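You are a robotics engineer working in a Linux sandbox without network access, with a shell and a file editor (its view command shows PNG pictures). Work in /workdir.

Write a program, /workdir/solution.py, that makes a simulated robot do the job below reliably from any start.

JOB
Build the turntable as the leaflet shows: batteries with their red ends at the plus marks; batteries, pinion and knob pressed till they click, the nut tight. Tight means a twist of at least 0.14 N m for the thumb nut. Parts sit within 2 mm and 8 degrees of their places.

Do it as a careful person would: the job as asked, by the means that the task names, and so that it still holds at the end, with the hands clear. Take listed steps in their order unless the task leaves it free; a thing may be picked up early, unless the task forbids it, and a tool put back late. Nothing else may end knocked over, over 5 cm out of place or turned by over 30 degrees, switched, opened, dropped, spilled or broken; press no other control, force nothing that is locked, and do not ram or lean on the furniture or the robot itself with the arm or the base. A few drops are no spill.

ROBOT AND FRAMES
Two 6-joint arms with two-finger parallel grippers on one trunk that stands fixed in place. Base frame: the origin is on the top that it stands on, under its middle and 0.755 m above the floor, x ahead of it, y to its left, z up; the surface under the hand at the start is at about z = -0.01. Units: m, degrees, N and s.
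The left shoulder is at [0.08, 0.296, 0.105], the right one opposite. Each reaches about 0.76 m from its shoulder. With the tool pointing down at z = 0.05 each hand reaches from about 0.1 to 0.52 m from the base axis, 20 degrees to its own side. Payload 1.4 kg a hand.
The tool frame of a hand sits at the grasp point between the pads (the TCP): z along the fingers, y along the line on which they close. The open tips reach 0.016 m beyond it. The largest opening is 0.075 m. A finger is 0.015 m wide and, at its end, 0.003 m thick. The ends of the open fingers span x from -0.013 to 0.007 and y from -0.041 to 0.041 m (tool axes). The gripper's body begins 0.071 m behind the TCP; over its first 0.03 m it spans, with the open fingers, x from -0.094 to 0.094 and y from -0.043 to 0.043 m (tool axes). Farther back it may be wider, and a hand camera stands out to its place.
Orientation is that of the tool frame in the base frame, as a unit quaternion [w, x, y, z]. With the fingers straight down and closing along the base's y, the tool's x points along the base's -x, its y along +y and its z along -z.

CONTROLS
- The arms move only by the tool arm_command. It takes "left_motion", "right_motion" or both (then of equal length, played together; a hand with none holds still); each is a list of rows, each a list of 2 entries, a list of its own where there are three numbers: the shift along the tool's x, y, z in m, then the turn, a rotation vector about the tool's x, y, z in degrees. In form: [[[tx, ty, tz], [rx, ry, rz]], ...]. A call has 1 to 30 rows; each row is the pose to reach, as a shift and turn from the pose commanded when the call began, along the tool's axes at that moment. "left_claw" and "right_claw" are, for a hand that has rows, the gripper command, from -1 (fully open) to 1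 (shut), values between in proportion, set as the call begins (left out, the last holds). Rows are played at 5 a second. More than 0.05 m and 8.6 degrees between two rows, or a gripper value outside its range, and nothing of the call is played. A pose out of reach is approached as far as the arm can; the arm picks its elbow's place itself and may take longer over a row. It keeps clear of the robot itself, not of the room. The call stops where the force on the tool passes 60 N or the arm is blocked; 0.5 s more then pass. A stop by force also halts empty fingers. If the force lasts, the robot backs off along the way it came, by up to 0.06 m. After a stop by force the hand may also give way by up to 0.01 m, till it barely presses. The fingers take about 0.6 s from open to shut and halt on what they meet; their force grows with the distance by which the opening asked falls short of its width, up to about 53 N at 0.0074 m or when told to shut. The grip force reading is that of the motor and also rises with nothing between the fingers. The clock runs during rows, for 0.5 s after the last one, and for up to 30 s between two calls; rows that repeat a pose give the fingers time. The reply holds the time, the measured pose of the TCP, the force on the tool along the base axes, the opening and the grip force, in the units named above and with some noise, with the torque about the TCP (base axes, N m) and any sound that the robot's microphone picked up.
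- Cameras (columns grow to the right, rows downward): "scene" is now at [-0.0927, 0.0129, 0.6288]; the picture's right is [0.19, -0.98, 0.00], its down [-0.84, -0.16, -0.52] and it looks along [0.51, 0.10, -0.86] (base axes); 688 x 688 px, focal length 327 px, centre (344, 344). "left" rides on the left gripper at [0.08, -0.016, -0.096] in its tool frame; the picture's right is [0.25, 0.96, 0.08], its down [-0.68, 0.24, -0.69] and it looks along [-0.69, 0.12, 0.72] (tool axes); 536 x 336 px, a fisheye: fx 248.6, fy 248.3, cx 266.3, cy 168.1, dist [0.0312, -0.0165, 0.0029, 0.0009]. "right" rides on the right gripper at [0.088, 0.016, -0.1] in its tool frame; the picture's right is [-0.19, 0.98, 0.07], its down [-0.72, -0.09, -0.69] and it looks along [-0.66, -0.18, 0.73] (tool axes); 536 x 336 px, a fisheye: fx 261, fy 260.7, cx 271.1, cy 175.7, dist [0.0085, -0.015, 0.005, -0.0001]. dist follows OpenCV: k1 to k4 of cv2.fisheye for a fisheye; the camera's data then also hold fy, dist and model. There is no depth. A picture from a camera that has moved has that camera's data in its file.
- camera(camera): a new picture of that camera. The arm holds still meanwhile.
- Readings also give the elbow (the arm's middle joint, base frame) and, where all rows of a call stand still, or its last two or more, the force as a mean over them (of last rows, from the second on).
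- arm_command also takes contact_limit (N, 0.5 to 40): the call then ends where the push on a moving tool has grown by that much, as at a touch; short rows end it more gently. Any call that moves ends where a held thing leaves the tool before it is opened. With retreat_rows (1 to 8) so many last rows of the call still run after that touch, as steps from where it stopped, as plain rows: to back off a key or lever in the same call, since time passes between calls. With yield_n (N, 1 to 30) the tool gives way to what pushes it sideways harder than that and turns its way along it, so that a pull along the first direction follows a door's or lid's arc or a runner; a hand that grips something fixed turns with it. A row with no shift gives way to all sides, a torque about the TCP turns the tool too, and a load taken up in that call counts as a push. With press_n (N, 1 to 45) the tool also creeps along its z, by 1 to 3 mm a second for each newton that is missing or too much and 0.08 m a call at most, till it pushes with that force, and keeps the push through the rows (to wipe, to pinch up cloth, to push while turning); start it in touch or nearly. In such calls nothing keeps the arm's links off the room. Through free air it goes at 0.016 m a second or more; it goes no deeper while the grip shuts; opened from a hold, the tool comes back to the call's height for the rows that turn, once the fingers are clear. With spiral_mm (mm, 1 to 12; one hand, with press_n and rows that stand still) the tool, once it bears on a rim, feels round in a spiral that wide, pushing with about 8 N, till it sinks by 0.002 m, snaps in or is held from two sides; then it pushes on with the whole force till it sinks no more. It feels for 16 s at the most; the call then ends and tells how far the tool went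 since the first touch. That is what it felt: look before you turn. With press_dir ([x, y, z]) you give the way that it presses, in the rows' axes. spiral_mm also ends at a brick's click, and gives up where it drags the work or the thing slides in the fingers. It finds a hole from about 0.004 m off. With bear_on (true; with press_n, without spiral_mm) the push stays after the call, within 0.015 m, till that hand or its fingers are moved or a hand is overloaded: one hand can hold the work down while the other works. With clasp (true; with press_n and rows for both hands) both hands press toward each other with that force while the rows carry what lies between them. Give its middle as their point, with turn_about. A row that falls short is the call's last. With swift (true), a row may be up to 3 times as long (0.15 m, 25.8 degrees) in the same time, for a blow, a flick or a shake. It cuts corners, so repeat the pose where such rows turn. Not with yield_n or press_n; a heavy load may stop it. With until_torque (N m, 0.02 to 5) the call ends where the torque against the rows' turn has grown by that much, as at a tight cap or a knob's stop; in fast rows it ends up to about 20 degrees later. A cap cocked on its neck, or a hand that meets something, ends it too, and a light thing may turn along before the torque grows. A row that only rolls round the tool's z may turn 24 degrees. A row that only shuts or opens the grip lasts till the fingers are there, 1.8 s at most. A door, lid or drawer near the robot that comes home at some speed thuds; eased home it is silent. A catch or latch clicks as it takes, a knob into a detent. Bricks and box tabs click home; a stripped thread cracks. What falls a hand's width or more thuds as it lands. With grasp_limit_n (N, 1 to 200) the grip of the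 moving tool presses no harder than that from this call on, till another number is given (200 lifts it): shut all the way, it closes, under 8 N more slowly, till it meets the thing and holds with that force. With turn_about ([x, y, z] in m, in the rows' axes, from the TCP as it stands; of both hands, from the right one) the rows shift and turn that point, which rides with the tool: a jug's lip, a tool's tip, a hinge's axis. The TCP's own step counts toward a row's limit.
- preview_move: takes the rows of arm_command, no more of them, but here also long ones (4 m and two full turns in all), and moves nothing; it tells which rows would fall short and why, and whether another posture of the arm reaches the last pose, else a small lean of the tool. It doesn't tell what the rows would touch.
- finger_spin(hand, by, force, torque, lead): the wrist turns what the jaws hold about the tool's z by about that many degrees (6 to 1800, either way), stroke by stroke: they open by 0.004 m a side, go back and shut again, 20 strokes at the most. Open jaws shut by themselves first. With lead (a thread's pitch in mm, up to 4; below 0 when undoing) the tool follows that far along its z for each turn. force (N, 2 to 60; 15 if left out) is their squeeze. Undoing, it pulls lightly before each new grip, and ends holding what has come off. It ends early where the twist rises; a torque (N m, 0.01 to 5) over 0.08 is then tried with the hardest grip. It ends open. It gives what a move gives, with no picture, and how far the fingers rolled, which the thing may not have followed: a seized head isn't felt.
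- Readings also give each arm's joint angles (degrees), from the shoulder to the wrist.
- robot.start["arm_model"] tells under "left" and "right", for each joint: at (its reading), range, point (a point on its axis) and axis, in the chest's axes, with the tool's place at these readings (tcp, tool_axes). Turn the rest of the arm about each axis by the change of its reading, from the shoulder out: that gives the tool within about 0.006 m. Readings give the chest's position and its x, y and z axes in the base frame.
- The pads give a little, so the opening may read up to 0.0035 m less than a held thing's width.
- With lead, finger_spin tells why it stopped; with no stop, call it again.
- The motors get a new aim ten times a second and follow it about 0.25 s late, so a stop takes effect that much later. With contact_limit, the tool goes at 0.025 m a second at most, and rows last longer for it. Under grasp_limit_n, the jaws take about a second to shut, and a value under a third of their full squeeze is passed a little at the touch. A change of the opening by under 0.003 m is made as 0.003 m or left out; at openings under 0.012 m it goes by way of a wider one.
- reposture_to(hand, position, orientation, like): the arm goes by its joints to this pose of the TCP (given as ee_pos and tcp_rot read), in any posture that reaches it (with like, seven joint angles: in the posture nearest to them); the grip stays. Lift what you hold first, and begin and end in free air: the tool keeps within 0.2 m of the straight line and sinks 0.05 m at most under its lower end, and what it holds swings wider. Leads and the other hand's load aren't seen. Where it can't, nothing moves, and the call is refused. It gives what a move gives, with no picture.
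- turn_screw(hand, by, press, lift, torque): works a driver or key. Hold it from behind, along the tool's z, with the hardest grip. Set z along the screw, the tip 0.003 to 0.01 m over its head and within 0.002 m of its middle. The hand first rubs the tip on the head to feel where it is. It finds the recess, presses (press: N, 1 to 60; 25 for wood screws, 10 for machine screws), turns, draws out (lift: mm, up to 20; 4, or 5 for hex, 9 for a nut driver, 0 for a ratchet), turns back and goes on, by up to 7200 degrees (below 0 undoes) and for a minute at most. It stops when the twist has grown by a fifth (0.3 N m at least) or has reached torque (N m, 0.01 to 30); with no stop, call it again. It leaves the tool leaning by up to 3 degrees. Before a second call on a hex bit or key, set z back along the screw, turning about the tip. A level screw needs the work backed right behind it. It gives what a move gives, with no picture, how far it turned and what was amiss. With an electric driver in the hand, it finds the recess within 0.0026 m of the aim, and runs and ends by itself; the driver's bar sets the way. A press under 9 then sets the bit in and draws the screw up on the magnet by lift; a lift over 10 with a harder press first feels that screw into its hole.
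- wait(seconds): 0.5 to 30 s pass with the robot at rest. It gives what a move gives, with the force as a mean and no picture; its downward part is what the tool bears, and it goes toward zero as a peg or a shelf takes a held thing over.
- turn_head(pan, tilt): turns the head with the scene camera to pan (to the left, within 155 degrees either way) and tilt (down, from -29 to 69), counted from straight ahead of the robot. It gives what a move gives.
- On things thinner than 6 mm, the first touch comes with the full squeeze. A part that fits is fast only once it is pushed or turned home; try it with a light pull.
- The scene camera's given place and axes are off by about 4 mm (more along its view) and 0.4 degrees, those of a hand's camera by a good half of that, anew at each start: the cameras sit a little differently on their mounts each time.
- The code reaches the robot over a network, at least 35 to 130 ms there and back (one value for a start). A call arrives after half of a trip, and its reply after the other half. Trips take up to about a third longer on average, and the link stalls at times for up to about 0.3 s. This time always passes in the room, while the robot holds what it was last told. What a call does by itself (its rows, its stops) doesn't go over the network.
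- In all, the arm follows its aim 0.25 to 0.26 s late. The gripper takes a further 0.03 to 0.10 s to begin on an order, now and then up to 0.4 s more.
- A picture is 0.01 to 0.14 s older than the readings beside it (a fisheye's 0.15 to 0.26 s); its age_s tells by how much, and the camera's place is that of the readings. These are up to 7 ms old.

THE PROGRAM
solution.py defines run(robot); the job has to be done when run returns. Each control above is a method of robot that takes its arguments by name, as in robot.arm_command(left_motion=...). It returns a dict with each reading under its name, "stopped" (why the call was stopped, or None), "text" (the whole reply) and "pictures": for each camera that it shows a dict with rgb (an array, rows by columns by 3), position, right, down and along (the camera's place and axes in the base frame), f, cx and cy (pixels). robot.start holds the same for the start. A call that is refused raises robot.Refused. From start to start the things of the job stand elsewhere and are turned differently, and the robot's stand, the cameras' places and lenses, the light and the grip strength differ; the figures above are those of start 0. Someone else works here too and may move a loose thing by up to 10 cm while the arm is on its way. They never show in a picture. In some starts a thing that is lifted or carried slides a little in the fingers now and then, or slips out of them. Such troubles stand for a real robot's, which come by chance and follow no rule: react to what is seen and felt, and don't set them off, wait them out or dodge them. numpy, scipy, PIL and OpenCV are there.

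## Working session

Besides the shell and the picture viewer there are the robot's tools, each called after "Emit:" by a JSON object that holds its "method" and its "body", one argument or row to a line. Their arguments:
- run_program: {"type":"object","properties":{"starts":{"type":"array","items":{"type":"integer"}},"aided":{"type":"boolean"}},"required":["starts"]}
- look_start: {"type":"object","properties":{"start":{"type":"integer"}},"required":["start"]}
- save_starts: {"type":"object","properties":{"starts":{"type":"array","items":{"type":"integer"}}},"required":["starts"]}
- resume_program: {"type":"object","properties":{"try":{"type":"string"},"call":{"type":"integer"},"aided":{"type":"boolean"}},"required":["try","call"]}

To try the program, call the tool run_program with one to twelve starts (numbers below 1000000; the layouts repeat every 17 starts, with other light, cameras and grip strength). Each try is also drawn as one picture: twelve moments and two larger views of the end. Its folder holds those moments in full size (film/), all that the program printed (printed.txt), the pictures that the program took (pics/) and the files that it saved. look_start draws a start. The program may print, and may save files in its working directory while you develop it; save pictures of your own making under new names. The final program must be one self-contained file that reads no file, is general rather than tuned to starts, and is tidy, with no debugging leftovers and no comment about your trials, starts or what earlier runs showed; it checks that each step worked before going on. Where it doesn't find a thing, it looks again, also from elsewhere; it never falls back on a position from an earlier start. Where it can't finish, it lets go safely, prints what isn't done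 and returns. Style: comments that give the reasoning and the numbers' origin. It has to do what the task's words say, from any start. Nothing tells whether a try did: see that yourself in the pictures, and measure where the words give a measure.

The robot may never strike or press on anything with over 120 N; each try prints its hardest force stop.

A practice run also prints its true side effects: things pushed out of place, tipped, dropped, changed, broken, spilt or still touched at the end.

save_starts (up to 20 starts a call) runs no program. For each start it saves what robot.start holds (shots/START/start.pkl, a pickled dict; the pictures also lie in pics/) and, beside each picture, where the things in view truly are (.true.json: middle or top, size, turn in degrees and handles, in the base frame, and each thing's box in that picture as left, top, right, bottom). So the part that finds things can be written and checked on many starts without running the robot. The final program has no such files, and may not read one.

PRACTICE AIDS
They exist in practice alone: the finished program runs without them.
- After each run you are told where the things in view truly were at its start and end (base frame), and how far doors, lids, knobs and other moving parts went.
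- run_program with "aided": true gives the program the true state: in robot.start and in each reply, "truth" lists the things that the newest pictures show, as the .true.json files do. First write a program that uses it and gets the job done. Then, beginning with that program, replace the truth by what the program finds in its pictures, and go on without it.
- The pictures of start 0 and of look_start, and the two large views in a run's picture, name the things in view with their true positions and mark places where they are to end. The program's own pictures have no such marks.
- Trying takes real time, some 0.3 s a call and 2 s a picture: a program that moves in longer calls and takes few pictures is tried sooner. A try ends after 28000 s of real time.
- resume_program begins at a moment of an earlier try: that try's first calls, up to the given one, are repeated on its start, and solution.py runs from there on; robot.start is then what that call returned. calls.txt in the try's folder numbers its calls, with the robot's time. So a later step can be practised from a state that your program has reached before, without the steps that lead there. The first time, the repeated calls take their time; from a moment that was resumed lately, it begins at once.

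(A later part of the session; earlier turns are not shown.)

```bash
cd /workdir && cat src/80_plan.py src/85_handle.py
```

```text
# ----------------------------------------------------------------------------
# Planning how a part gets to its seat: in one go, or by way of free spots on the
# table, where it is stood up, turned round or left for the other arm.
# ----------------------------------------------------------------------------

PINCH = 11 * MM  # along the tool's z, the middle of the patch with which the fingertips hold
TIPS = np.array([(x, y, 16) for x in (-5, 7) for y in (-1, 1)])  # mm, but y is only a side
SPINS = np.array([turn(z=spin) for spin in range(0, 360, 6)])
HEADROOM = 10  # mm by which a hand must be able to rise straight from the table
SPARE, SPARE_IF_CRAMPED, SPARE_AT_SEAT = 14, 10, 5  # mm by which the fingers open wider than a part


def grips(kind, fine):
    """(lean, height): the hand leans about the line on which the fingers close, and they hold the
    part this high (mm) on its axis. Near the table a hand leans by little more than 45 degrees,
    so leans near 45 serve to stand a part up. The fine ones are for parts in cramped places."""
    upright, halfway = (0, 12, 18, 24, 30, 36) if fine else (0, 12, 24, 36), (43, 47, 52)
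    lying = np.arange(60, 151 if kind is PINION else 136, 7.5 if fine else 15) if kind.rolls else ()
    found = [(lean, kind.top / 2) for lean in lying]
    if kind is BATTERY:
        found += [(lean, kind.top / 2) for lean in halfway]
        found += itertools.product((*halfway, *lying) if fine else (), (8, kind.top - 8))
    else:
        for lean in upright + halfway:
            corner = 5 * np.cos(np.radians(lean)) + 7 * np.sin(np.radians(lean))
            found.append((lean, min(kind.top - 2, kind.top - kind.depth + corner)))
    return sorted({(side * lean, height) for lean, height in found for side in (-1, 1)})


def opening_for(kind, pose, tool):
    """The least opening that lets the fingers, 22 mm broad near their tips, pass a part that may lie askew."""
    skew = np.arcsin(min(0.8, abs(pose[:3, 2] @ tool[:3, 1])))
    return kind.width / np.cos(skew) + min(22, kind.top) * np.tan(skew)


def spins_of(pose, square=False):
    """Turns about a part's axis that leave it as it was."""
    return SPINS[::len(SPINS) // 4] if square else turn(z=heading(pose[2, :3])) @ SPINS


def fingertips(tools, width):
    """The fingertips' corners for some tool poses, at this opening."""
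    return (TIPS * [1, width / 2 + 2.5, 1] * MM) @ tools[..., :3, :3].swapaxes(-1, -2) + tools[..., None, :3, 3]


def ground_rises(room, tools, width, margin=0):
    """How much higher (mm) tool poses have to be for the fingertips to clear the ground at this
    opening, even if they come down by the margin (mm) to one side."""
    tips = fingertips(tools, width)
    ground = room.ground(tips[..., None, :] + margin * MM * circle(4)).max(-1)
    return ((ground - tips[..., 2]) / MM + 0.5).max(-1, initial=0)


def rated(room, kind, tools):
    """(cost, tool pose) for those of some poses in which a hand can hold such a part near the ground."""
    # Where the fingertips would meet the ground, they have to hold the part less deeply.
    rises, rolls = ground_rises(room, tools, kind.width), tools[:, 2, 1]
    tools[:, 2, 3] += rises * MM
    losses = rises / np.sqrt(1.001 - rolls ** 2)
    tilts = np.degrees(np.arccos(-tools[:, 2, 2].clip(-1, 1)))
    costs = (tilts / 20) ** 2 + (losses / 1.5) ** 2 + (rolls / 0.3) ** 2
    usable = (tilts < 57) & (losses < 4)
    return list(zip(costs[usable], tools[usable]))


def grasps(room, kind, pose, grip, skews):
    """(cost, tool pose) for the ways to hold a part at this pose with this grip. The fingers
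    may come askew to the part's axis by some angles, as they turn it when they close."""
    lean, height = grip
    pinched = pose @ shift(z=height * MM) @ spins_of(pose, kind is RED_GEAR)
    # The fingers slant out toward their back, and have to fit between the clips of a battery's bay.
    hold = DOWN @ turn(y=lean) @ shift(2 * MM * (kind is BATTERY), 0, -PINCH)
    return [(cost + (skew / 15) ** 2, tool) for skew in skews
            for cost, tool in rated(room, kind, pinched @ turn(x=skew) @ hold)]


def best_grasp(space, kind, options, opening, leeway, headroom, ask=True):
    """The cost and the pose of the best of these grasps that has room, and from which the hand can
    rise straight by the headroom (mm). opening is a function of the pose. The robot may be asked, too."""
    def cost(tool):
        if space.links.slack(shift(z=headroom * MM) @ tool) < 0:
            return np.inf
        cramp = space.cost(tool, kind.width - 2, opening(tool), daring=DARING)
        if cramp > leeway * CRAMPED:
            return np.inf
        failures = sum(length(difference(tool, other)) < 15 for other in space.room.failed)
        return (cramp + failures + CRAMPED * space.is_blind(tool) + (space.links.joints(tool)[5] / 150) ** 2
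                + ground_rises(space.room, tool, opening(tool), margin=6) / 2)

    return cheapest(options, cost, lambda tool: ask and space.refusal(tool, opening(tool)))


def free_spots(room, arms, part):
    """Roomy places for a part: some that both arms reach well, and some near where it is."""
    kind, spots = part.kind, TABLE[::8, ::8].reshape(-1, 3)
    spots = spots[(spots[:, 0] > 0.13) & room.is_open(spots) & (room.wall_gaps(spots) > 0.13)]
    spots = spots + np.outer(room.ground(spots), UP)
    gaps = KDTree(room.points(without=part)[:, :2]).query(spots[:, :2])[0] - kind.reach
    uneven = (room.ground(spots[:, None] + (kind.reach + 0.012) * circle(16)) != spots[:, 2:]).mean(1)
    # The platter is too big to keep off the board's edge, but also to tilt much on it.
    flaws = 8 * short(gaps, 0.06) + np.where(gaps < 0.012, np.inf, uneven * (4 if kind is PLATTER else 1000))
    reaches = np.array([length((spots - arm.links.base)[:, :2]) for arm in arms])
    chosen = []
    for costs in (flaws + (reaches.max(0) / 0.3) ** 4,
                  flaws + ((reaches.min(0) - 0.28) / 0.08) ** 2 + 4 * length(spots - part.middle)):
        for _ in range(4):
            if costs.min() < 30:
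                chosen.append(spots[costs.argmin()])
                costs[length(spots - chosen[-1]) < 0.05] = np.inf
    return chosen


def stopovers(room, arms, part):
    """Poses in which a part may be put down on its way."""
    kind, turns = part.kind, []
    if kind is not BATTERY:
        turns += [turn(z=spin) for spin in ((0, 45) if kind is RED_GEAR else (0,))]
    if kind is BATTERY or part.pose[2, 2] < 0.7:
        # A squat part is too low for a hand to tip it by a right angle. Let go of at a slant, it does the rest itself.
        tilts = {PINION: (25, 90, 115), MOTOR: (25, 90), KNOB: (25, 90)}.get(kind, (90,))
        turns += [turn(z=yaw) @ turn(y=tilt) for yaw in range(0, 360, 45) for tilt in tilts]
    poses = []
    for pose, spot in itertools.product(turns, free_spots(room, arms, part)):
        lowest = apply(pose, kind.skin)[:, 2].min()
        poses.append(placed(pose, spot - np.r_[apply(pose, kind.middle)[:2], lowest]))
    return poses


class Leg:
    """One carry: the arm takes the part with this tool pose and opening, and brings it to the stop or its seat."""

    def __init__(self, part, arm, tool, opening, stop):
        self.part, self.arm, self.tool, self.opening, self.stop = part, arm, tool, opening, stop


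def plan(room, arms, part, seat, leeway, limit):
    """The cost and the first leg of the best way for a part into its seat. The first arm builds."""
    kind, fine = part.kind, leeway > 1
    places = [part.pose, room.housing.pose @ seat.pose, *stopovers(room, arms, part)]
    spaces = {arm: Space(arm, without=part) for arm in arms}
    holds = set(itertools.product(range(len(arms)), grips(kind, fine)))
    # A long part that lies is turned most easily.
    skew = 20 if kind.height > 3 * kind.radius and abs(part.pose[2, 2]) < 0.7 else 10
    skews = skew * np.arange(-2, 3) if fine else (0,)

    @functools.cache
    def options(place, grip):
        found = sorted(grasps(room, kind, places[place], grip, (0,) if place else skews), key=lambda entry: entry[0])
        # Awkward grasps are only worth a thought where there is no choice of the place.
        return [entry for entry in found if entry[0] < found[0][0] + (2 if place > 1 else 12 * leeway)]

    def least(place, grip):
        return min((cost for cost, _ in options(place, grip)), default=np.inf)

    def opening(place, tool):
        spare = SPARE_AT_SEAT if place == 1 else SPARE_IF_CRAMPED if fine and place == 0 else SPARE
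        return opening_for(kind, places[place], tool) + spare

    @functools.cache
    def best(place, hold, ask):
        return best_grasp(spaces[arms[hold[0]]], kind, options(place, hold[1]), functools.partial(opening, place),
                          leeway, seat.headroom + 6 if place == 1 else HEADROOM, ask)

    # The nodes are places, by their numbers, and holds; each step joins one with the other.
    def steps_from(node):
        for other in range(1, len(places)) if node in holds else holds:
            (arm, grip), place = (node, other) if node in holds else (other, node)
            if place != 1 and length(places[place][:3, 3] - arms[arm].links.base) < (0.5 if place else 0.68):
                yield 2 + 0.3 * arm + least(place, grip), other
            elif place == 1 and arm == 0 and (kind is not BATTERY or grip[1] == kind.top / 2):
                # A leaning hand matters most at the seat, where it has to be exact.
                yield 6 * least(place, grip), other

    def more_cost(a, b):
        hold, place = (a, b) if a in holds else (b, a)
        return best(place, hold, place == 0 and hold in asked)[0] - least(place, hold[1])

    # Asking the robot takes time, so it is only asked about the first grasp of the way that leads.
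    asked = set()
    cost, path = shortest_path(steps_from, more_cost, limit)
    while path and path[1] not in asked:
        asked.add(path[1])
        cost, path = shortest_path(steps_from, more_cost, limit)
    log('plan', kind.name, part.middle * 1e3, leeway, round(cost, 1), [(n[0], *np.round(n[1]).tolist()) if n in holds else (places[n][:3, 3] * 1e3).round().tolist() for n in path])
    if not path:
        return np.inf, None
    _, tool = best(0, path[1], True)
    log('first grasp', round(_, 1), 'z', tool[:3, 2], 'y', tool[:3, 1], round(opening(0, tool)))
    return cost, Leg(part, arms[path[1][0]], tool, opening(0, tool), None if path[2] == 1 else places[path[2]])


def next_leg(room, arms, seat):
    """The first leg for the part that is easiest to bring to a seat."""
    # Easy ways, even with a stop, cost under 14. Else a closer look at all grips is worth its time.
    for leeway, limit in ((1, 15), (1.3, np.inf), (3, np.inf)):
        best = limit, None
        for part in sorted(room.loose(seat.kind), key=lambda part: length(part.middle - room.housing.middle)):
            best = min(best, plan(room, arms, part, seat, leeway, best[0] - 1), key=lambda entry: entry[0])
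        if best[1]:
            return best[1]
    # A part that no hand gets at has most likely been seen wrongly.
    raise Missing(room.loose(seat.kind)[0], "is out of both hands' reach")


# ----------------------------------------------------------------------------
# Picking parts up and putting them down.
# ----------------------------------------------------------------------------

def see_loose(room, part, picture, slide, doubt=None, least_mark=0.27):
    """Corrects a part's pose by a picture, and returns the doubt that is left."""
    wide = part.spread(6, 2, 1, 5) if room.is_flat_under(part) else part.spread(8, 6, 4, 5)
    fit = sight(room, part, picture, wide if doubt is None else doubt, slide)
    if fit.support < 0.75:
        # The outline may have caught the wrong one of two edges that run side by side.
        other = max((sight(room, part, picture, wide, slide, side * nudge)
                     for nudge in np.linalg.cholesky(wide).T for side in (-1, 1)), key=lambda each: each.support)
        log('NOTE refit', round(fit.support, 2), round(other.support, 2))
        if other.support > fit.support + 0.2:
            fit = other
    mark = mark_of(room, part, fit, picture)
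    log('loose', part.kind.name, (fit.pose[:3, 3] - part.pose[:3, 3]) * 1e3, difference(part.pose, fit.pose)[3:], round(fit.support, 2), fit.count, 'mark', round(mark, 2)); show('loose', room, part, fit.pose, picture)
    if mark < least_mark:
        raise Missing(part)
    part.pose = fit.pose
    # A picture tells least about the distance, and the ground sets a bound to that.
    part.raise_as_seen(picture, max(0, room.sunk(part) - 3 * MM))
    # From one place of the arm to the next, its errors change a little.
    return fit.doubt + part.spread(1.2, 1.2, 0.2, 1)


def see_load(arm, picture):
    """Corrects the held part's pose in the fingers. Along the line of sight one picture tells
    little, so the part is taken to be about as it was gripped, unless it has plainly slid."""
    room, part = arm.room, arm.held

    def fit_round(grip, deviations, slide):
        part.pose = arm.pose @ grip
        return sight(room, part, picture, wobble(deviations, shift(z=-PINCH) @ grip), slide)

    def is_the_part(other):
        # An outline that leaves the plane between the pads, or the part's colours, has caught something behind it.
        return (abs(apply(inverse(arm.pose) @ other.pose, part.kind.middle)[1]) < 1.3 * MM
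                and resemblance(room, part, other.pose, picture) > 0.7 * resemblance(room, part, fit.pose, picture))

    fit = fit_round(arm.first_grip, [1.5, 0.7, 1, 0.5, 1, 0.5], 0)
    if fit.support < 0.75:
        others = [fit_round(arm.grip, [3, 0.7, 4, 0.5, 8, 0.5], slide) for slide in (0, 18)]
        moved = max([fit, *filter(is_the_part, others)], key=lambda each: each.support)
        log('slid?', round(moved.support, 2), moved.count, difference(fit.pose, moved.pose))
        if moved.support > fit.support + 0.2:
            fit, arm.first_grip = moved, inverse(arm.pose) @ moved.pose
    part.pose, arm.grip = fit.pose, inverse(arm.pose) @ fit.pose
    log('load', part.kind.name, arm.grip[:3, 3] * 1e3, arm.grip[:3, 2], difference(arm.first_grip, arm.grip), round(fit.support, 2), fit.count); show('load', room, part, fit.pose, picture)


def gripped(pose):
    """How a part at this pose in the tool frame comes to lie between the pads as they close."""
    axis = pose[:3, 2]
    pose = about(PINCH * UP, swing(axis, axis * [1, 0, 1])) @ pose
    pose = pose @ turn(z=heading(pose[1, :3]) - 90)
    return shift(y=-pose[1, 3]) @ pose


def feel_height(arm, part, doubt):
    """Corrects a part's pose by a touch of the open fingertips on the ground beside it, and returns the doubt left."""
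    lag, picture = arm.sink(15, 2), arm.look()
    part.pose = sight(arm.room, part, picture, doubt).pose
    error = fingertips(arm.pose, arm.width)[:, 2].min() - apply(part.pose, part.kind.skin)[:, 2].min()
    log('NOTE felt', round(error * 1e3, 1), round(lag, 1))
    arm.lift(lag)
    if lag < 2 or abs(error) > 8 * MM:
        return doubt
    part.raise_as_seen(picture, error)
    return part.spread(1.5, 0.3, 0.2, 1)


def reach_for(leg):
    """Brings the open fingers round the part. Returns the tool's pose for the grip."""
    arm, part, room = leg.arm, leg.part, leg.arm.room
    hold = inverse(part.pose) @ leg.tool

    def above(height, aside=0.0):
        return arm.links.raised(part.pose @ hold @ shift(y=aside), height)

    # A view from the side and one from straight above cross at the part, and so give its height.
    space = Space(arm)
    _, side_view = cheapest([(height / 60 + 0.05 / abs(y), above(height, y))
                             for height in (60, 80) for y in (-0.05, 0.05, -0.03, 0.03)],
                            lambda view: space.cost(view, leg.opening, enough=0.02), limit=CRAMPED)
    arm.travel(above(60) if side_view is None else side_view, leg.opening)
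    doubt = see_loose(room, part, arm.look(), 20)
    arm.travel(above(40))
    doubt = see_loose(room, part, arm.look(), 6, doubt)
    planned, seen = (Space(arm, part).cost(tool, leg.opening, daring=DARING) for tool in (leg.tool, above(0)))
    log('cramp', round(planned, 1), round(seen, 1), round(length(difference(leg.tool, above(0))), 1))
    # With each visit, it takes more to make a new plan worth while.
    part.visits += 1
    if seen > max(planned, CRAMPED / 2) + part.visits ** 2:
        raise Trouble(f"the {part.kind.name} leaves the hand less room than it seemed")
    # The lower finger of a rolled hand meets the ground the earlier, the wider the hand is open.
    rise = ground_rises(room, leg.tool, leg.opening)
    # These go on by just 8 mm before they are pressed, and pictures may err in height by nearly as much.
    if (part.kind in (PINION, KNOB) and leg.stop is None
            and not ground_rises(room, leg.tool, leg.opening, margin=6) and not room.in_housing(part.middle)):
        arm.settle(above(16), 1)
        arm.slide(above(4))
        doubt = feel_height(arm, part, doubt)
    for _ in range(3):
        arm.settle(above(rise + 10 + part.kind.depth / 2), 1)
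        # A last correction sideways would let the hand sag, so the way ends going down.
        for height in (4, 0):
            arm.slide(above(rise + height))
            if arm.force[2] > 6 and length(difference(above(rise + height), arm.pose)) > 9:
                raise Trouble("the hand has met something")
        part.pose = sight(room, part, arm.look(), doubt).pose
        log('at grasp', difference(above(rise), arm.pose), round(rise, 1)); truth_of(room, part)
        miss = difference(above(rise), arm.pose)[:3] * [1, 0.7, 1]
        if length(miss) < 2.3:
            break
    # Fingers that closed from farther off would flick the part away. Along the line of sight, the picture may err.
    if length(miss - 0.5 * np.outer(*[unit(arm.mount[:3, 3])] * 2) @ miss) > 5:
        raise Trouble(f"the hand doesn't get down to the {part.kind.name}")
    return above(0)


def close_on(leg, tool):
    """Shuts the fingers on the part, with the tool at this pose."""
    arm, part, room, kind = leg.arm, leg.part, leg.arm.room, leg.part.kind
    if ground_rises(room, leg.tool, leg.opening) > 0.5 or abs(tool[:3, 1] @ part.pose[:3, 2]) > 0.25:
        # The fingers close step by step, so that the hand has time to sink and the part to turn.
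        for width in np.arange(kind.width + 1, leg.opening - 3, 4)[::-1]:
            arm.slide(shift(z=(ground_rises(room, leg.tool, width) - 1.5) * MM) @ tool, width=width)
    arm.set_fingers(0, rows=5)
    if arm.width > kind.width + 2:
        if abs(part.pose[2, 2]) > 0.7:
            # The fingertips may have caught a wider step just below.
            arm.set_fingers(leg.opening, rows=3)
            arm.slide(shift(z=3 * MM) @ tool)
        else:
            # A part that lies jammed askew turns straight once it is above the board's edge.
            arm.settle(arm.links.raised(arm.pose, BOARD_THICKNESS + 6), 2)
        arm.set_fingers(0, rows=5)
    if not arm.holds(kind):
        raise Missing(part, "isn't between the fingers")


def pick_up(leg):
    arm, room = leg.arm, leg.arm.room
    room.failed.append(leg.tool)
    tool = reach_for(leg)
    try:
        close_on(leg, tool)
    except Trouble:
        # The hand is about to be drawn back, and mustn't take the part along unawares.
        arm.set_fingers(leg.opening)
        raise
    room.failed.pop()
    arm.held = leg.part
    arm.grip = arm.first_grip = gripped(inverse(arm.pose) @ leg.part.pose)
    arm.lift(50)
    see_load(arm, arm.look())


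def best_release(arm, poses, spare, headroom, preference=lambda tool: 0):
    """Of some poses for the held part, the one that leaves the hand the most room."""
    kind = arm.held.kind
    options = [(cost + preference(tool), tool) for cost, tool in rated(arm.room, kind, poses @ inverse(arm.grip))]
    cost, tool = best_grasp(Space(arm), kind, options, lambda _: kind.width + spare, 3, headroom)
    if tool is None:
        raise Trouble(f"the hand has no room to let go of the {kind.name}")
    log('release', round(cost, 1), arm.links.joints(tool))
    return tool @ arm.grip


def let_go(arm, spare):
    part, arm.held = arm.held, None
    arm.set_fingers(part.kind.width + spare, rows=3)
    clear = arm.links.raised(arm.pose, 45)
    arm.lift(45)
    # The robot halts where a finger that still touched the part comes off it.
    arm.settle(clear, 10)


def put_down(arm, stops):
    """Sets the held part on the table, at one of these poses."""
    part = arm.held
    pose = best_release(arm, np.vstack([stop @ spins_of(stop, part.kind is RED_GEAR) for stop in stops]), SPARE, 0)
    arm.travel(arm.links.raised(pose @ inverse(arm.grip), 50))
    see_load(arm, arm.look())
    for height in (25, 10):
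        arm.slide(arm.links.raised(pose @ inverse(arm.grip), height))
    # A hand that still presses would jump down as it opens.
    arm.lift(arm.sink(25, 2))
    log('down', (part.pose[:3, 3] - pose[:3, 3]) * 1e3)
    part.pose = placed(pose, np.r_[part.pose[:2, 3], pose[2, 3]])
    let_go(arm, SPARE)
    part.pose = about(min(apply(part.pose, part.kind.skin), key=UP.dot), settling(part)) @ part.pose
    # A part that has toppled still covers some of its outline.
    see_loose(arm.room, part, arm.look(), 12, least_mark=0.45 if part.kind.rolls else 0.27)
    truth_of(arm.room, part)
```

```bash
cd /workdir && dev/lg 069_start251 672 735 200 | head -120
```

```text
 #672 t921.3 l 2 [0. 0. -0.8] -> [271.1 97.3 47.1] F [0.3, 0.7, 1.8] w 15.0 51.9 
PRESS False
 #673 t922.7 l 3 [0. 0. 0.] {'claw': 0.44} -> [271.3 97.6 46.1] F [0.1, 1.0, -0.8] w 21.0 0.0 
 #674 t924.0 l 4 [1.4 1.2 -45. ] -> [270.7 97.7 87.8] F [-0.3, 1.9, -1.8] w 21.0 0.2 
housing [-0.09 -0.43 0.32 -0.01 0.01 -0.1 ] 0.73 839
SEAT ball post [0.02 -0.04 -0.07] [0.15 -0.26 0. ] 0.89 45
CHECKPOINT ball post 675 t 924.0 cpu 136 21:50:07
plan ball post [224.48 477.53 -0.11] 1 inf []
plan ball post [224.48 477.53 -0.11] 1.3 35.2 [[246.0, 474.0, -0.0], (0, 47.0, 32.0), [140.0, 490.0, -7.0], (0, 0.0, 29.0), [283.0, 217.0, 9.0]]
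first grasp 14.9 z [0.66 0.06 -0.75] y [-0.2 0.97 -0.1 ] 35
 #676 t938.2 l 19 [341.7 257.2 48. ] {'claw': 0.07} -> [201.4 522.6 62. ] F [0.6, 3.0, 1.3] w 35.0 0.1 
loose ball post [0.11 -0.53 -0.63] [-0.31 -0.6 -0.01] 0.81 77 mark 0.7
 #678 t939.5 l 3 [13.5 -48. 15.7] -> [211.3 473.5 46.3] F [-0.4, 2.0, 0.5] w 35.0 0.0 
loose ball post [0.37 -0.33 0.47] [-0.19 -0.1 0. ] 0.77 84 mark 0.63
cramp 4.3 1.7 1.6
 #680 t940.8 l 3 [13.6 1.2 15.2] -> [209.8 470.9 26.9] F [-0.9, 3.0, 1.3] w 35.0 0.1 
 #681 t941.8 l 2 [-0.1 1.4 1.3] -> [209.5 471.3 24. ] F [-1.0, -1.7, 0.0] w 35.0 0.0 
 #682 t942.8 l 2 [-2. 0.7 -0.8] -> [210.1 471.9 24.6] F [-0.2, 0.3, -1.6] w 35.0 0.1 
 #683 t943.7 l 2 [7.5 1.6 10.3] -> [211.5 475.2 14.2] F [-0.3, 1.2, 0.7] w 35.0 0.0 
 #684 t944.7 l 2 [5.4 -2.1 4.2] -> [210.1 472.3 8.9] F [0.4, 0.5, 0.2] w 35.0 0.1 
at grasp [-0.02 -0.42 -0.13 0.18 -0.12 0.27] 0.9
 #686 t945.8 l 2 [1.1 0.6 1.5] {'claw': 0.23} -> [210.2 473. 8.1] F [-1.1, -0.9, 3.0] w 28.9 0.1 
 #687 t946.7 l 2 [1.1 -0.5 0.9] {'claw': 0.33} -> [210.5 474. 7.7] F [-1.3, 0.8, 2.9] w 25.0 0.0 
 #688 t947.7 l 2 [1.4 -1.4 0.5] {'claw': 0.44} -> [211. 474.1 7.4] F [-0.2, 1.8, 2.5] w 21.0 0.7 
 #689 t948.7 l 2 [1.7 -1.4 0.1] {'claw': 0.55} -> [210.5 474.1 7.3] F [-0.7, 1.8, 2.5] w 17.8 4.2 
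 #690 t950.6 l 5 [0. 0. 0.] {'claw': 1.0} -> [210.6 474.1 7.5] F [-0.8, -1.1, 3.1] w 15.4 51.8 
 #691 t951.4 l 5 [-30.8 -4. -39.5] -> [210.6 474.1 7.5] F [-0.4, -1.1, 1.9] w 15.4 52.0 left hand out of reach, approached as far as the arm can: row 1 (row 1: the arm would meet the robot's body; sho
TROUBLE a pose was out of reach
 #692 t952.1 l 4 [-24.6 -3.2 -31.6] -> [210.2 472.9 7.8] F [0.0, 2.8, 0.1] w 15.2 52.2 left hand out of reach, approached as far as the arm can: row 1 (row 1: the arm would meet the robot's body; shor
 #693 t953.3 l 3 [0. 0. 0.] {'claw': 1.0} -> [210.2 472.9 7.8] F [0.4, 0.6, 1.2] w 15.2 51.8 
 #694 preview every row is in reach
release 8.1 [-73.6 2.47 137.78 -1.9 -11.07 -12.18]
 #695 t963.0 l 30 [101.4 -513.3 -160.3] -> [146.9 -62.4 127.5] F [0.5, -1.5, 2.7] w 15.0 51.9 
 #696 t964.2 l 3 [54.2 -3. 45.3] -> [144.9 -52.8 56.5] F [-0.2, -0.8, 1.5] w 15.0 51.5 
slid? 0.87 52 [1.05 -0.07 -0.33 -0.03 -1.87 0. ]
load ball post [-22.85 0.27 33.62] [0.76 -0. -0.65] [0. 0. 0. 0. 0. 0.] 0.87 52
 #698 t965.5 l 3 [16.3 -0.4 17.5] -> [146.1 -50.9 31.6] F [0.1, 0.7, 1.3] w 15.0 51.8 
 #699 t966.4 l 2 [7.8 -1.6 11.8] -> [145.5 -50.5 16.8] F [0.0, 0.1, 0.7] w 15.0 52.0 
 #700 t967.4 l 2 [1.6 -0.1 2. ] -> [145.4 -51.4 15.2] F [-0.3, -0.9, 0.4] w 15.0 51.8 
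 #701 t968.4 l 2 [1.6 -0.1 2. ] -> [144.9 -51.9 13. ] F [-0.5, -0.2, 0.8] w 15.0 52.0 
 #702 t969.3 l 2 [1.6 -0.1 2. ] -> [145.1 -53.1 12.4] F [-0.1, 0.2, 1.8] w 15.0 52.1 
 #703 t970.3 l 2 [-2. 0.1 -2.4] -> [145.2 -53. 12.5] F [0.9, 0.5, 0.1] w 15.0 52.3 
down [0.34 -0.9 5.44]
 #704 t971.6 l 3 [0. 0. 0.] {'claw': 0.2} -> [144.8 -51.4 11.7] F [-0.2, 1.1, -1.2] w 30.0 0.0 
 #705 t973.0 l 4 [-28.3 1. -35.3] -> [143. -50.5 53.5] F [0.3, 0.0, -1.4] w 30.0 0.1 
loose ball post [3.12 -2.26 4.17] [-0.22 -0.75 -0.48] 0.86 79 mark 0.74
CHECKPOINT ball post 706 t 973.0 cpu 149 21:51:05
plan ball post [143.55 -73.16 4.74] 1 inf []
 #707 t991.2 l 26 [315.7 68.8 -368.5] {'claw': 0.07} -> [213.5 422.4 150. ] F [-0.7, -0.2, -1.0] w 35.0 0.1 
 #708 preview every row is in reach
plan ball post [143.55 -73.16 4.74] 1.3 30.8 [[143.0, -95.0, 5.0], (0, 47.0, 32.0), [160.0, -50.0, -7.0], (0, 0.0, 29.0), [283.0, 217.0, 9.0]]
first grasp 10.4 z [0.07 -0.65 -0.76] y [0.92 0.34 -0.2 ] 35
 #709 t997.2 l 24 [299.6 -350.4 94.2] {'claw': 0.07} -> [195.4 -36.4 61. ] F [-0.1, -0.1, 0.6] w 35.0 0.2 
loose ball post [0.65 1.74 -0.89] [0.24 0.5 -0.04] 0.86 78 mark 0.74
 #711 t998.5 l 3 [13.5 -46.8 16.4] -> [148.1 -53.4 47. ] F [0.1, 0.9, -0.1] w 35.0 0.1 
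loose ball post [-0.66 -0.84 0.7 ] [0.15 -0.03 0.01] 0.93 82 mark 0.81
cramp 3.4 1.9 1.1
 #713 t999.6 l 2 [11.2 2.5 15.6] -> [147.9 -54.7 28. ] F [0.5, -0.6, -0.7] w 35.0 0.1 
 #714 t1000.6 l 2 [9.2 2.1 10.9] -> [146.8 -54.2 14.4] F [-0.2, 1.6, 5.1] w 34.9 0.0 
 #715 t1001.5 l 2 [2.6 1.3 3.9] -> [147. -54.2 14.2] F [-1.4, 4.3, 8.3] w 34.9 0.1 
at grasp [-2.64 -1.22 -2.48 0.06 0.04 0.13] 1.0
 #717 t1002.6 l 2 [-8.4 -1.9 -11.5] -> [147. -51.5 15.4] F [0.3, 0.8, -1.1] w 35.0 0.1 
 #718 t1003.6 l 2 [-9. -2.7 -8.6] -> [148.1 -56.2 30. ] F [-0.2, 0.6, -1.1] w 35.0 0.1 
 #719 t1004.5 l 2 [3.4 0.3 -0.1] -> [147.9 -54. 30.1] F [0.3, 0.0, -1.0] w 35.0 0.0 
 #720 t1005.5 l 2 [10.4 2.1 12.2] -> [147.7 -54.1 18.2] F [0.4, -0.1, 0.3] w 35.0 0.0 
 #721 t1006.5 l 2 [5.6 1. 6.1] -> [147.3 -53.4 14.1] F [-0.9, 4.0, 7.4] w 34.9 0.0 
at grasp [-2.26 -0.8 -2.67 0.04 -0.02 -0. ] 1.0
 #723 t1007.5 l 2 [-8.7 -2.3 -11.4] -> [146.3 -49.9 17.1] F [0.4, 1.0, -3.3] w 35.0 0.1 
 #724 t1008.5 l 2 [-9.4 -2.7 -6.8] -> [147.6 -55. 30.1] F [-0.3, 2.6, -1.4] w 35.0 0.1 
 #725 t1009.5 l 2 [2.4 0.1 0.1] -> [146.5 -54.9 30.6] F [0.4, -1.7, 0.6] w 35.0 0.0 
 #726 t1010.4 l 2 [10.8 3.4 11.6] -> [146.1 -53. 18.4] F [-0.3, -1.6, 0.1] w 35.0 0.1 
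 #727 t1011.4 l 2 [4.4 1.8 6.4] -> [145.7 -52.8 14.1] F [-1.3, 4.7, 6.9] w 34.9 0.0 
at grasp [-1.23 -2.88 -2.68 0.41 -0.27 0.09] 1.0
 #729 t1012.5 l 2 [2.6 3.2 4.4] {'claw': 0.23} -> [146.8 -52.9 13.3] F [-2.8, 7.9, 8.9] w 28.8 0.1 
 #730 t1013.4 l 2 [2.9 1.9 4. ] {'claw': 0.33} -> [148.2 -52.6 12.7] F [-2.5, 10.8, 12.4] w 24.6 0.0 
 #731 t1014.4 l 2 [2.9 0.4 3.6] {'claw': 0.44} -> [148.2 -53.1 12.2] F [-1.6, 10.7, 16.4] w 20.9 1.6 
 #732 t1015.4 l 2 [3. 0.5 2.9] {'claw': 0.55} -> [147.9 -54.4 11.6] F [-1.4, 12.6, 20.0] w 17.5 3.0 
 #733 t1017.1 l 5 [0. 0. 0.] {'claw': 1.0} -> [150.2 -61.6 11.4] F [-0.1, 7.1, 12.0] w 15.0 51.5 
 #734 t1018.7 l 5 [-31.8 -8.4 -38. ] -> [148.2 -53. 35.6] F [-0.1, -0.3, -1.9] w 14.9 51.8 
slid? 0.46 57 [1.46 0.29 0.67 -0.08 -4.26 -0.01]
load ball post [-15.22 -0.2 29.13] [0.71 -0. -0.71] [0.73 -0.2 -0.35 0.06 -0.14 0.01] 0.38 58
TROUBLE the hand has no room to let go of the ball post
```

```bash
cd /workdir && dev/lg 069_start251 733 745 260 | head -40; grep -n "#691" runs/069_start251/printed.txt | cut -c1-600; ls runs/069_start251 | head -40
```

```text
 #733 t1017.1 l 5 [0. 0. 0.] {'claw': 1.0} -> [150.2 -61.6 11.4] F [-0.1, 7.1, 12.0] w 15.0 51.5 
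 #734 t1018.7 l 5 [-31.8 -8.4 -38. ] -> [148.2 -53. 35.6] F [-0.1, -0.3, -1.9] w 14.9 51.8 
slid? 0.46 57 [1.46 0.29 0.67 -0.08 -4.26 -0.01]
load ball post [-15.22 -0.2 29.13] [0.71 -0. -0.71] [0.73 -0.2 -0.35 0.06 -0.14 0.01] 0.38 58
TROUBLE the hand has no room to let go of the ball post
 #736 t1020.2 l 4 [-23.2 -6.2 -32.2] -> [149. -53.2 74.5] F [0.0, 0.4, 0.1] w 14.9 51.7 
 #737 t1021.4 l 3 [0. 0. 0.] {'claw': 1.0} -> [149. -53.2 74.5] F [-0.1, 0.0, -0.3] w 14.9 52.5 
TROUBLE the hand has no room to let go of the ball post
 #738 t1023.6 l 4 [-23.1 -6.3 -32.1] -> [149.4 -53.4 115.7] F [-0.1, 0.3, -0.4] w 14.9 52.8 
 #739 t1024.7 l 3 [0. 0. 0.] {'claw': 1.0} -> [149.2 -53.4 115.7] F [0.0, 0.3, -1.2] w 14.9 51.9 
TROUBLE the hand has no room to let go of the ball post
 #740 t1026.9 l 4 [-23.1 -6.1 -32.1] -> [148.9 -52.6 153.7] F [0.7, 0.3, -1.6] w 14.9 52.1 
 #741 t1028.1 l 3 [0. 0. 0.] {'claw': 1.0} -> [148.9 -52.6 153.7] F [0.2, 0.9, -1.3] w 14.9 52.2 
TROUBLE the hand has no room to let go of the ball post
 #742 t1030.1 l 3 [0. 0. 0.] {'claw': 1.0} -> [148.9 -52.6 153.7] F [0.4, 0.8, -0.8] w 14.9 52.1 
TROUBLE the hand has no room to let go of the ball post
 #743 t1032.0 l 3 [0. 0. 0.] {'claw': 1.0} -> [148.9 -52.6 153.7] F [0.3, 0.3, -0.4] w 14.9 52.3 
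TROUBLE the hand has no room to let go of the ball post
 #744 t1034.0 l 3 [0. 0. 0.] {'claw': 1.0} -> [148.9 -52.6 153.7] F [0.1, 0.7, -1.2] w 14.9 52.3 
TROUBLE the hand has no room to let go of the ball post
 #745 t1036.1 l 3 [0. 0. 0.] {'claw': 1.0} -> [148.9 -52.6 153.7] F [0.3, 0.3, -0.8] w 14.9 52.3 
TROUBLE the hand has no room to let go of the ball post
calls.txt
ck149.pkl
ck184.pkl
ck212.pkl
ck247.pkl
ck279.pkl
ck317.pkl
ck365.pkl
ck415.pkl
ck451.pkl
ck494.pkl
ck509.pkl
ck557.pkl
ck599.pkl
ck637.pkl
ck675.pkl
ck706.pkl
film
film.png
log.txt
o0152_loose_battery.jpg
o0154_loose_battery.jpg
o0162_load_battery.jpg
o0164_load_battery.jpg
o0168_load_battery.jpg
o0172_load_battery.jpg
o0176_load_battery.jpg
o0186_loose_battery.jpg
o0188_loose_battery.jpg
o0200_load_battery.jpg
o0203_load_battery.jpg
o0212_loose_battery.jpg
o0215_loose_battery.jpg
o0217_loose_battery.jpg
o0226_load_battery.jpg
o0228_load_battery.jpg
o0232_load_battery.jpg
o0236_load_battery.jpg
o0239_load_battery.jpg
o0250_loose_battery.jpg
```

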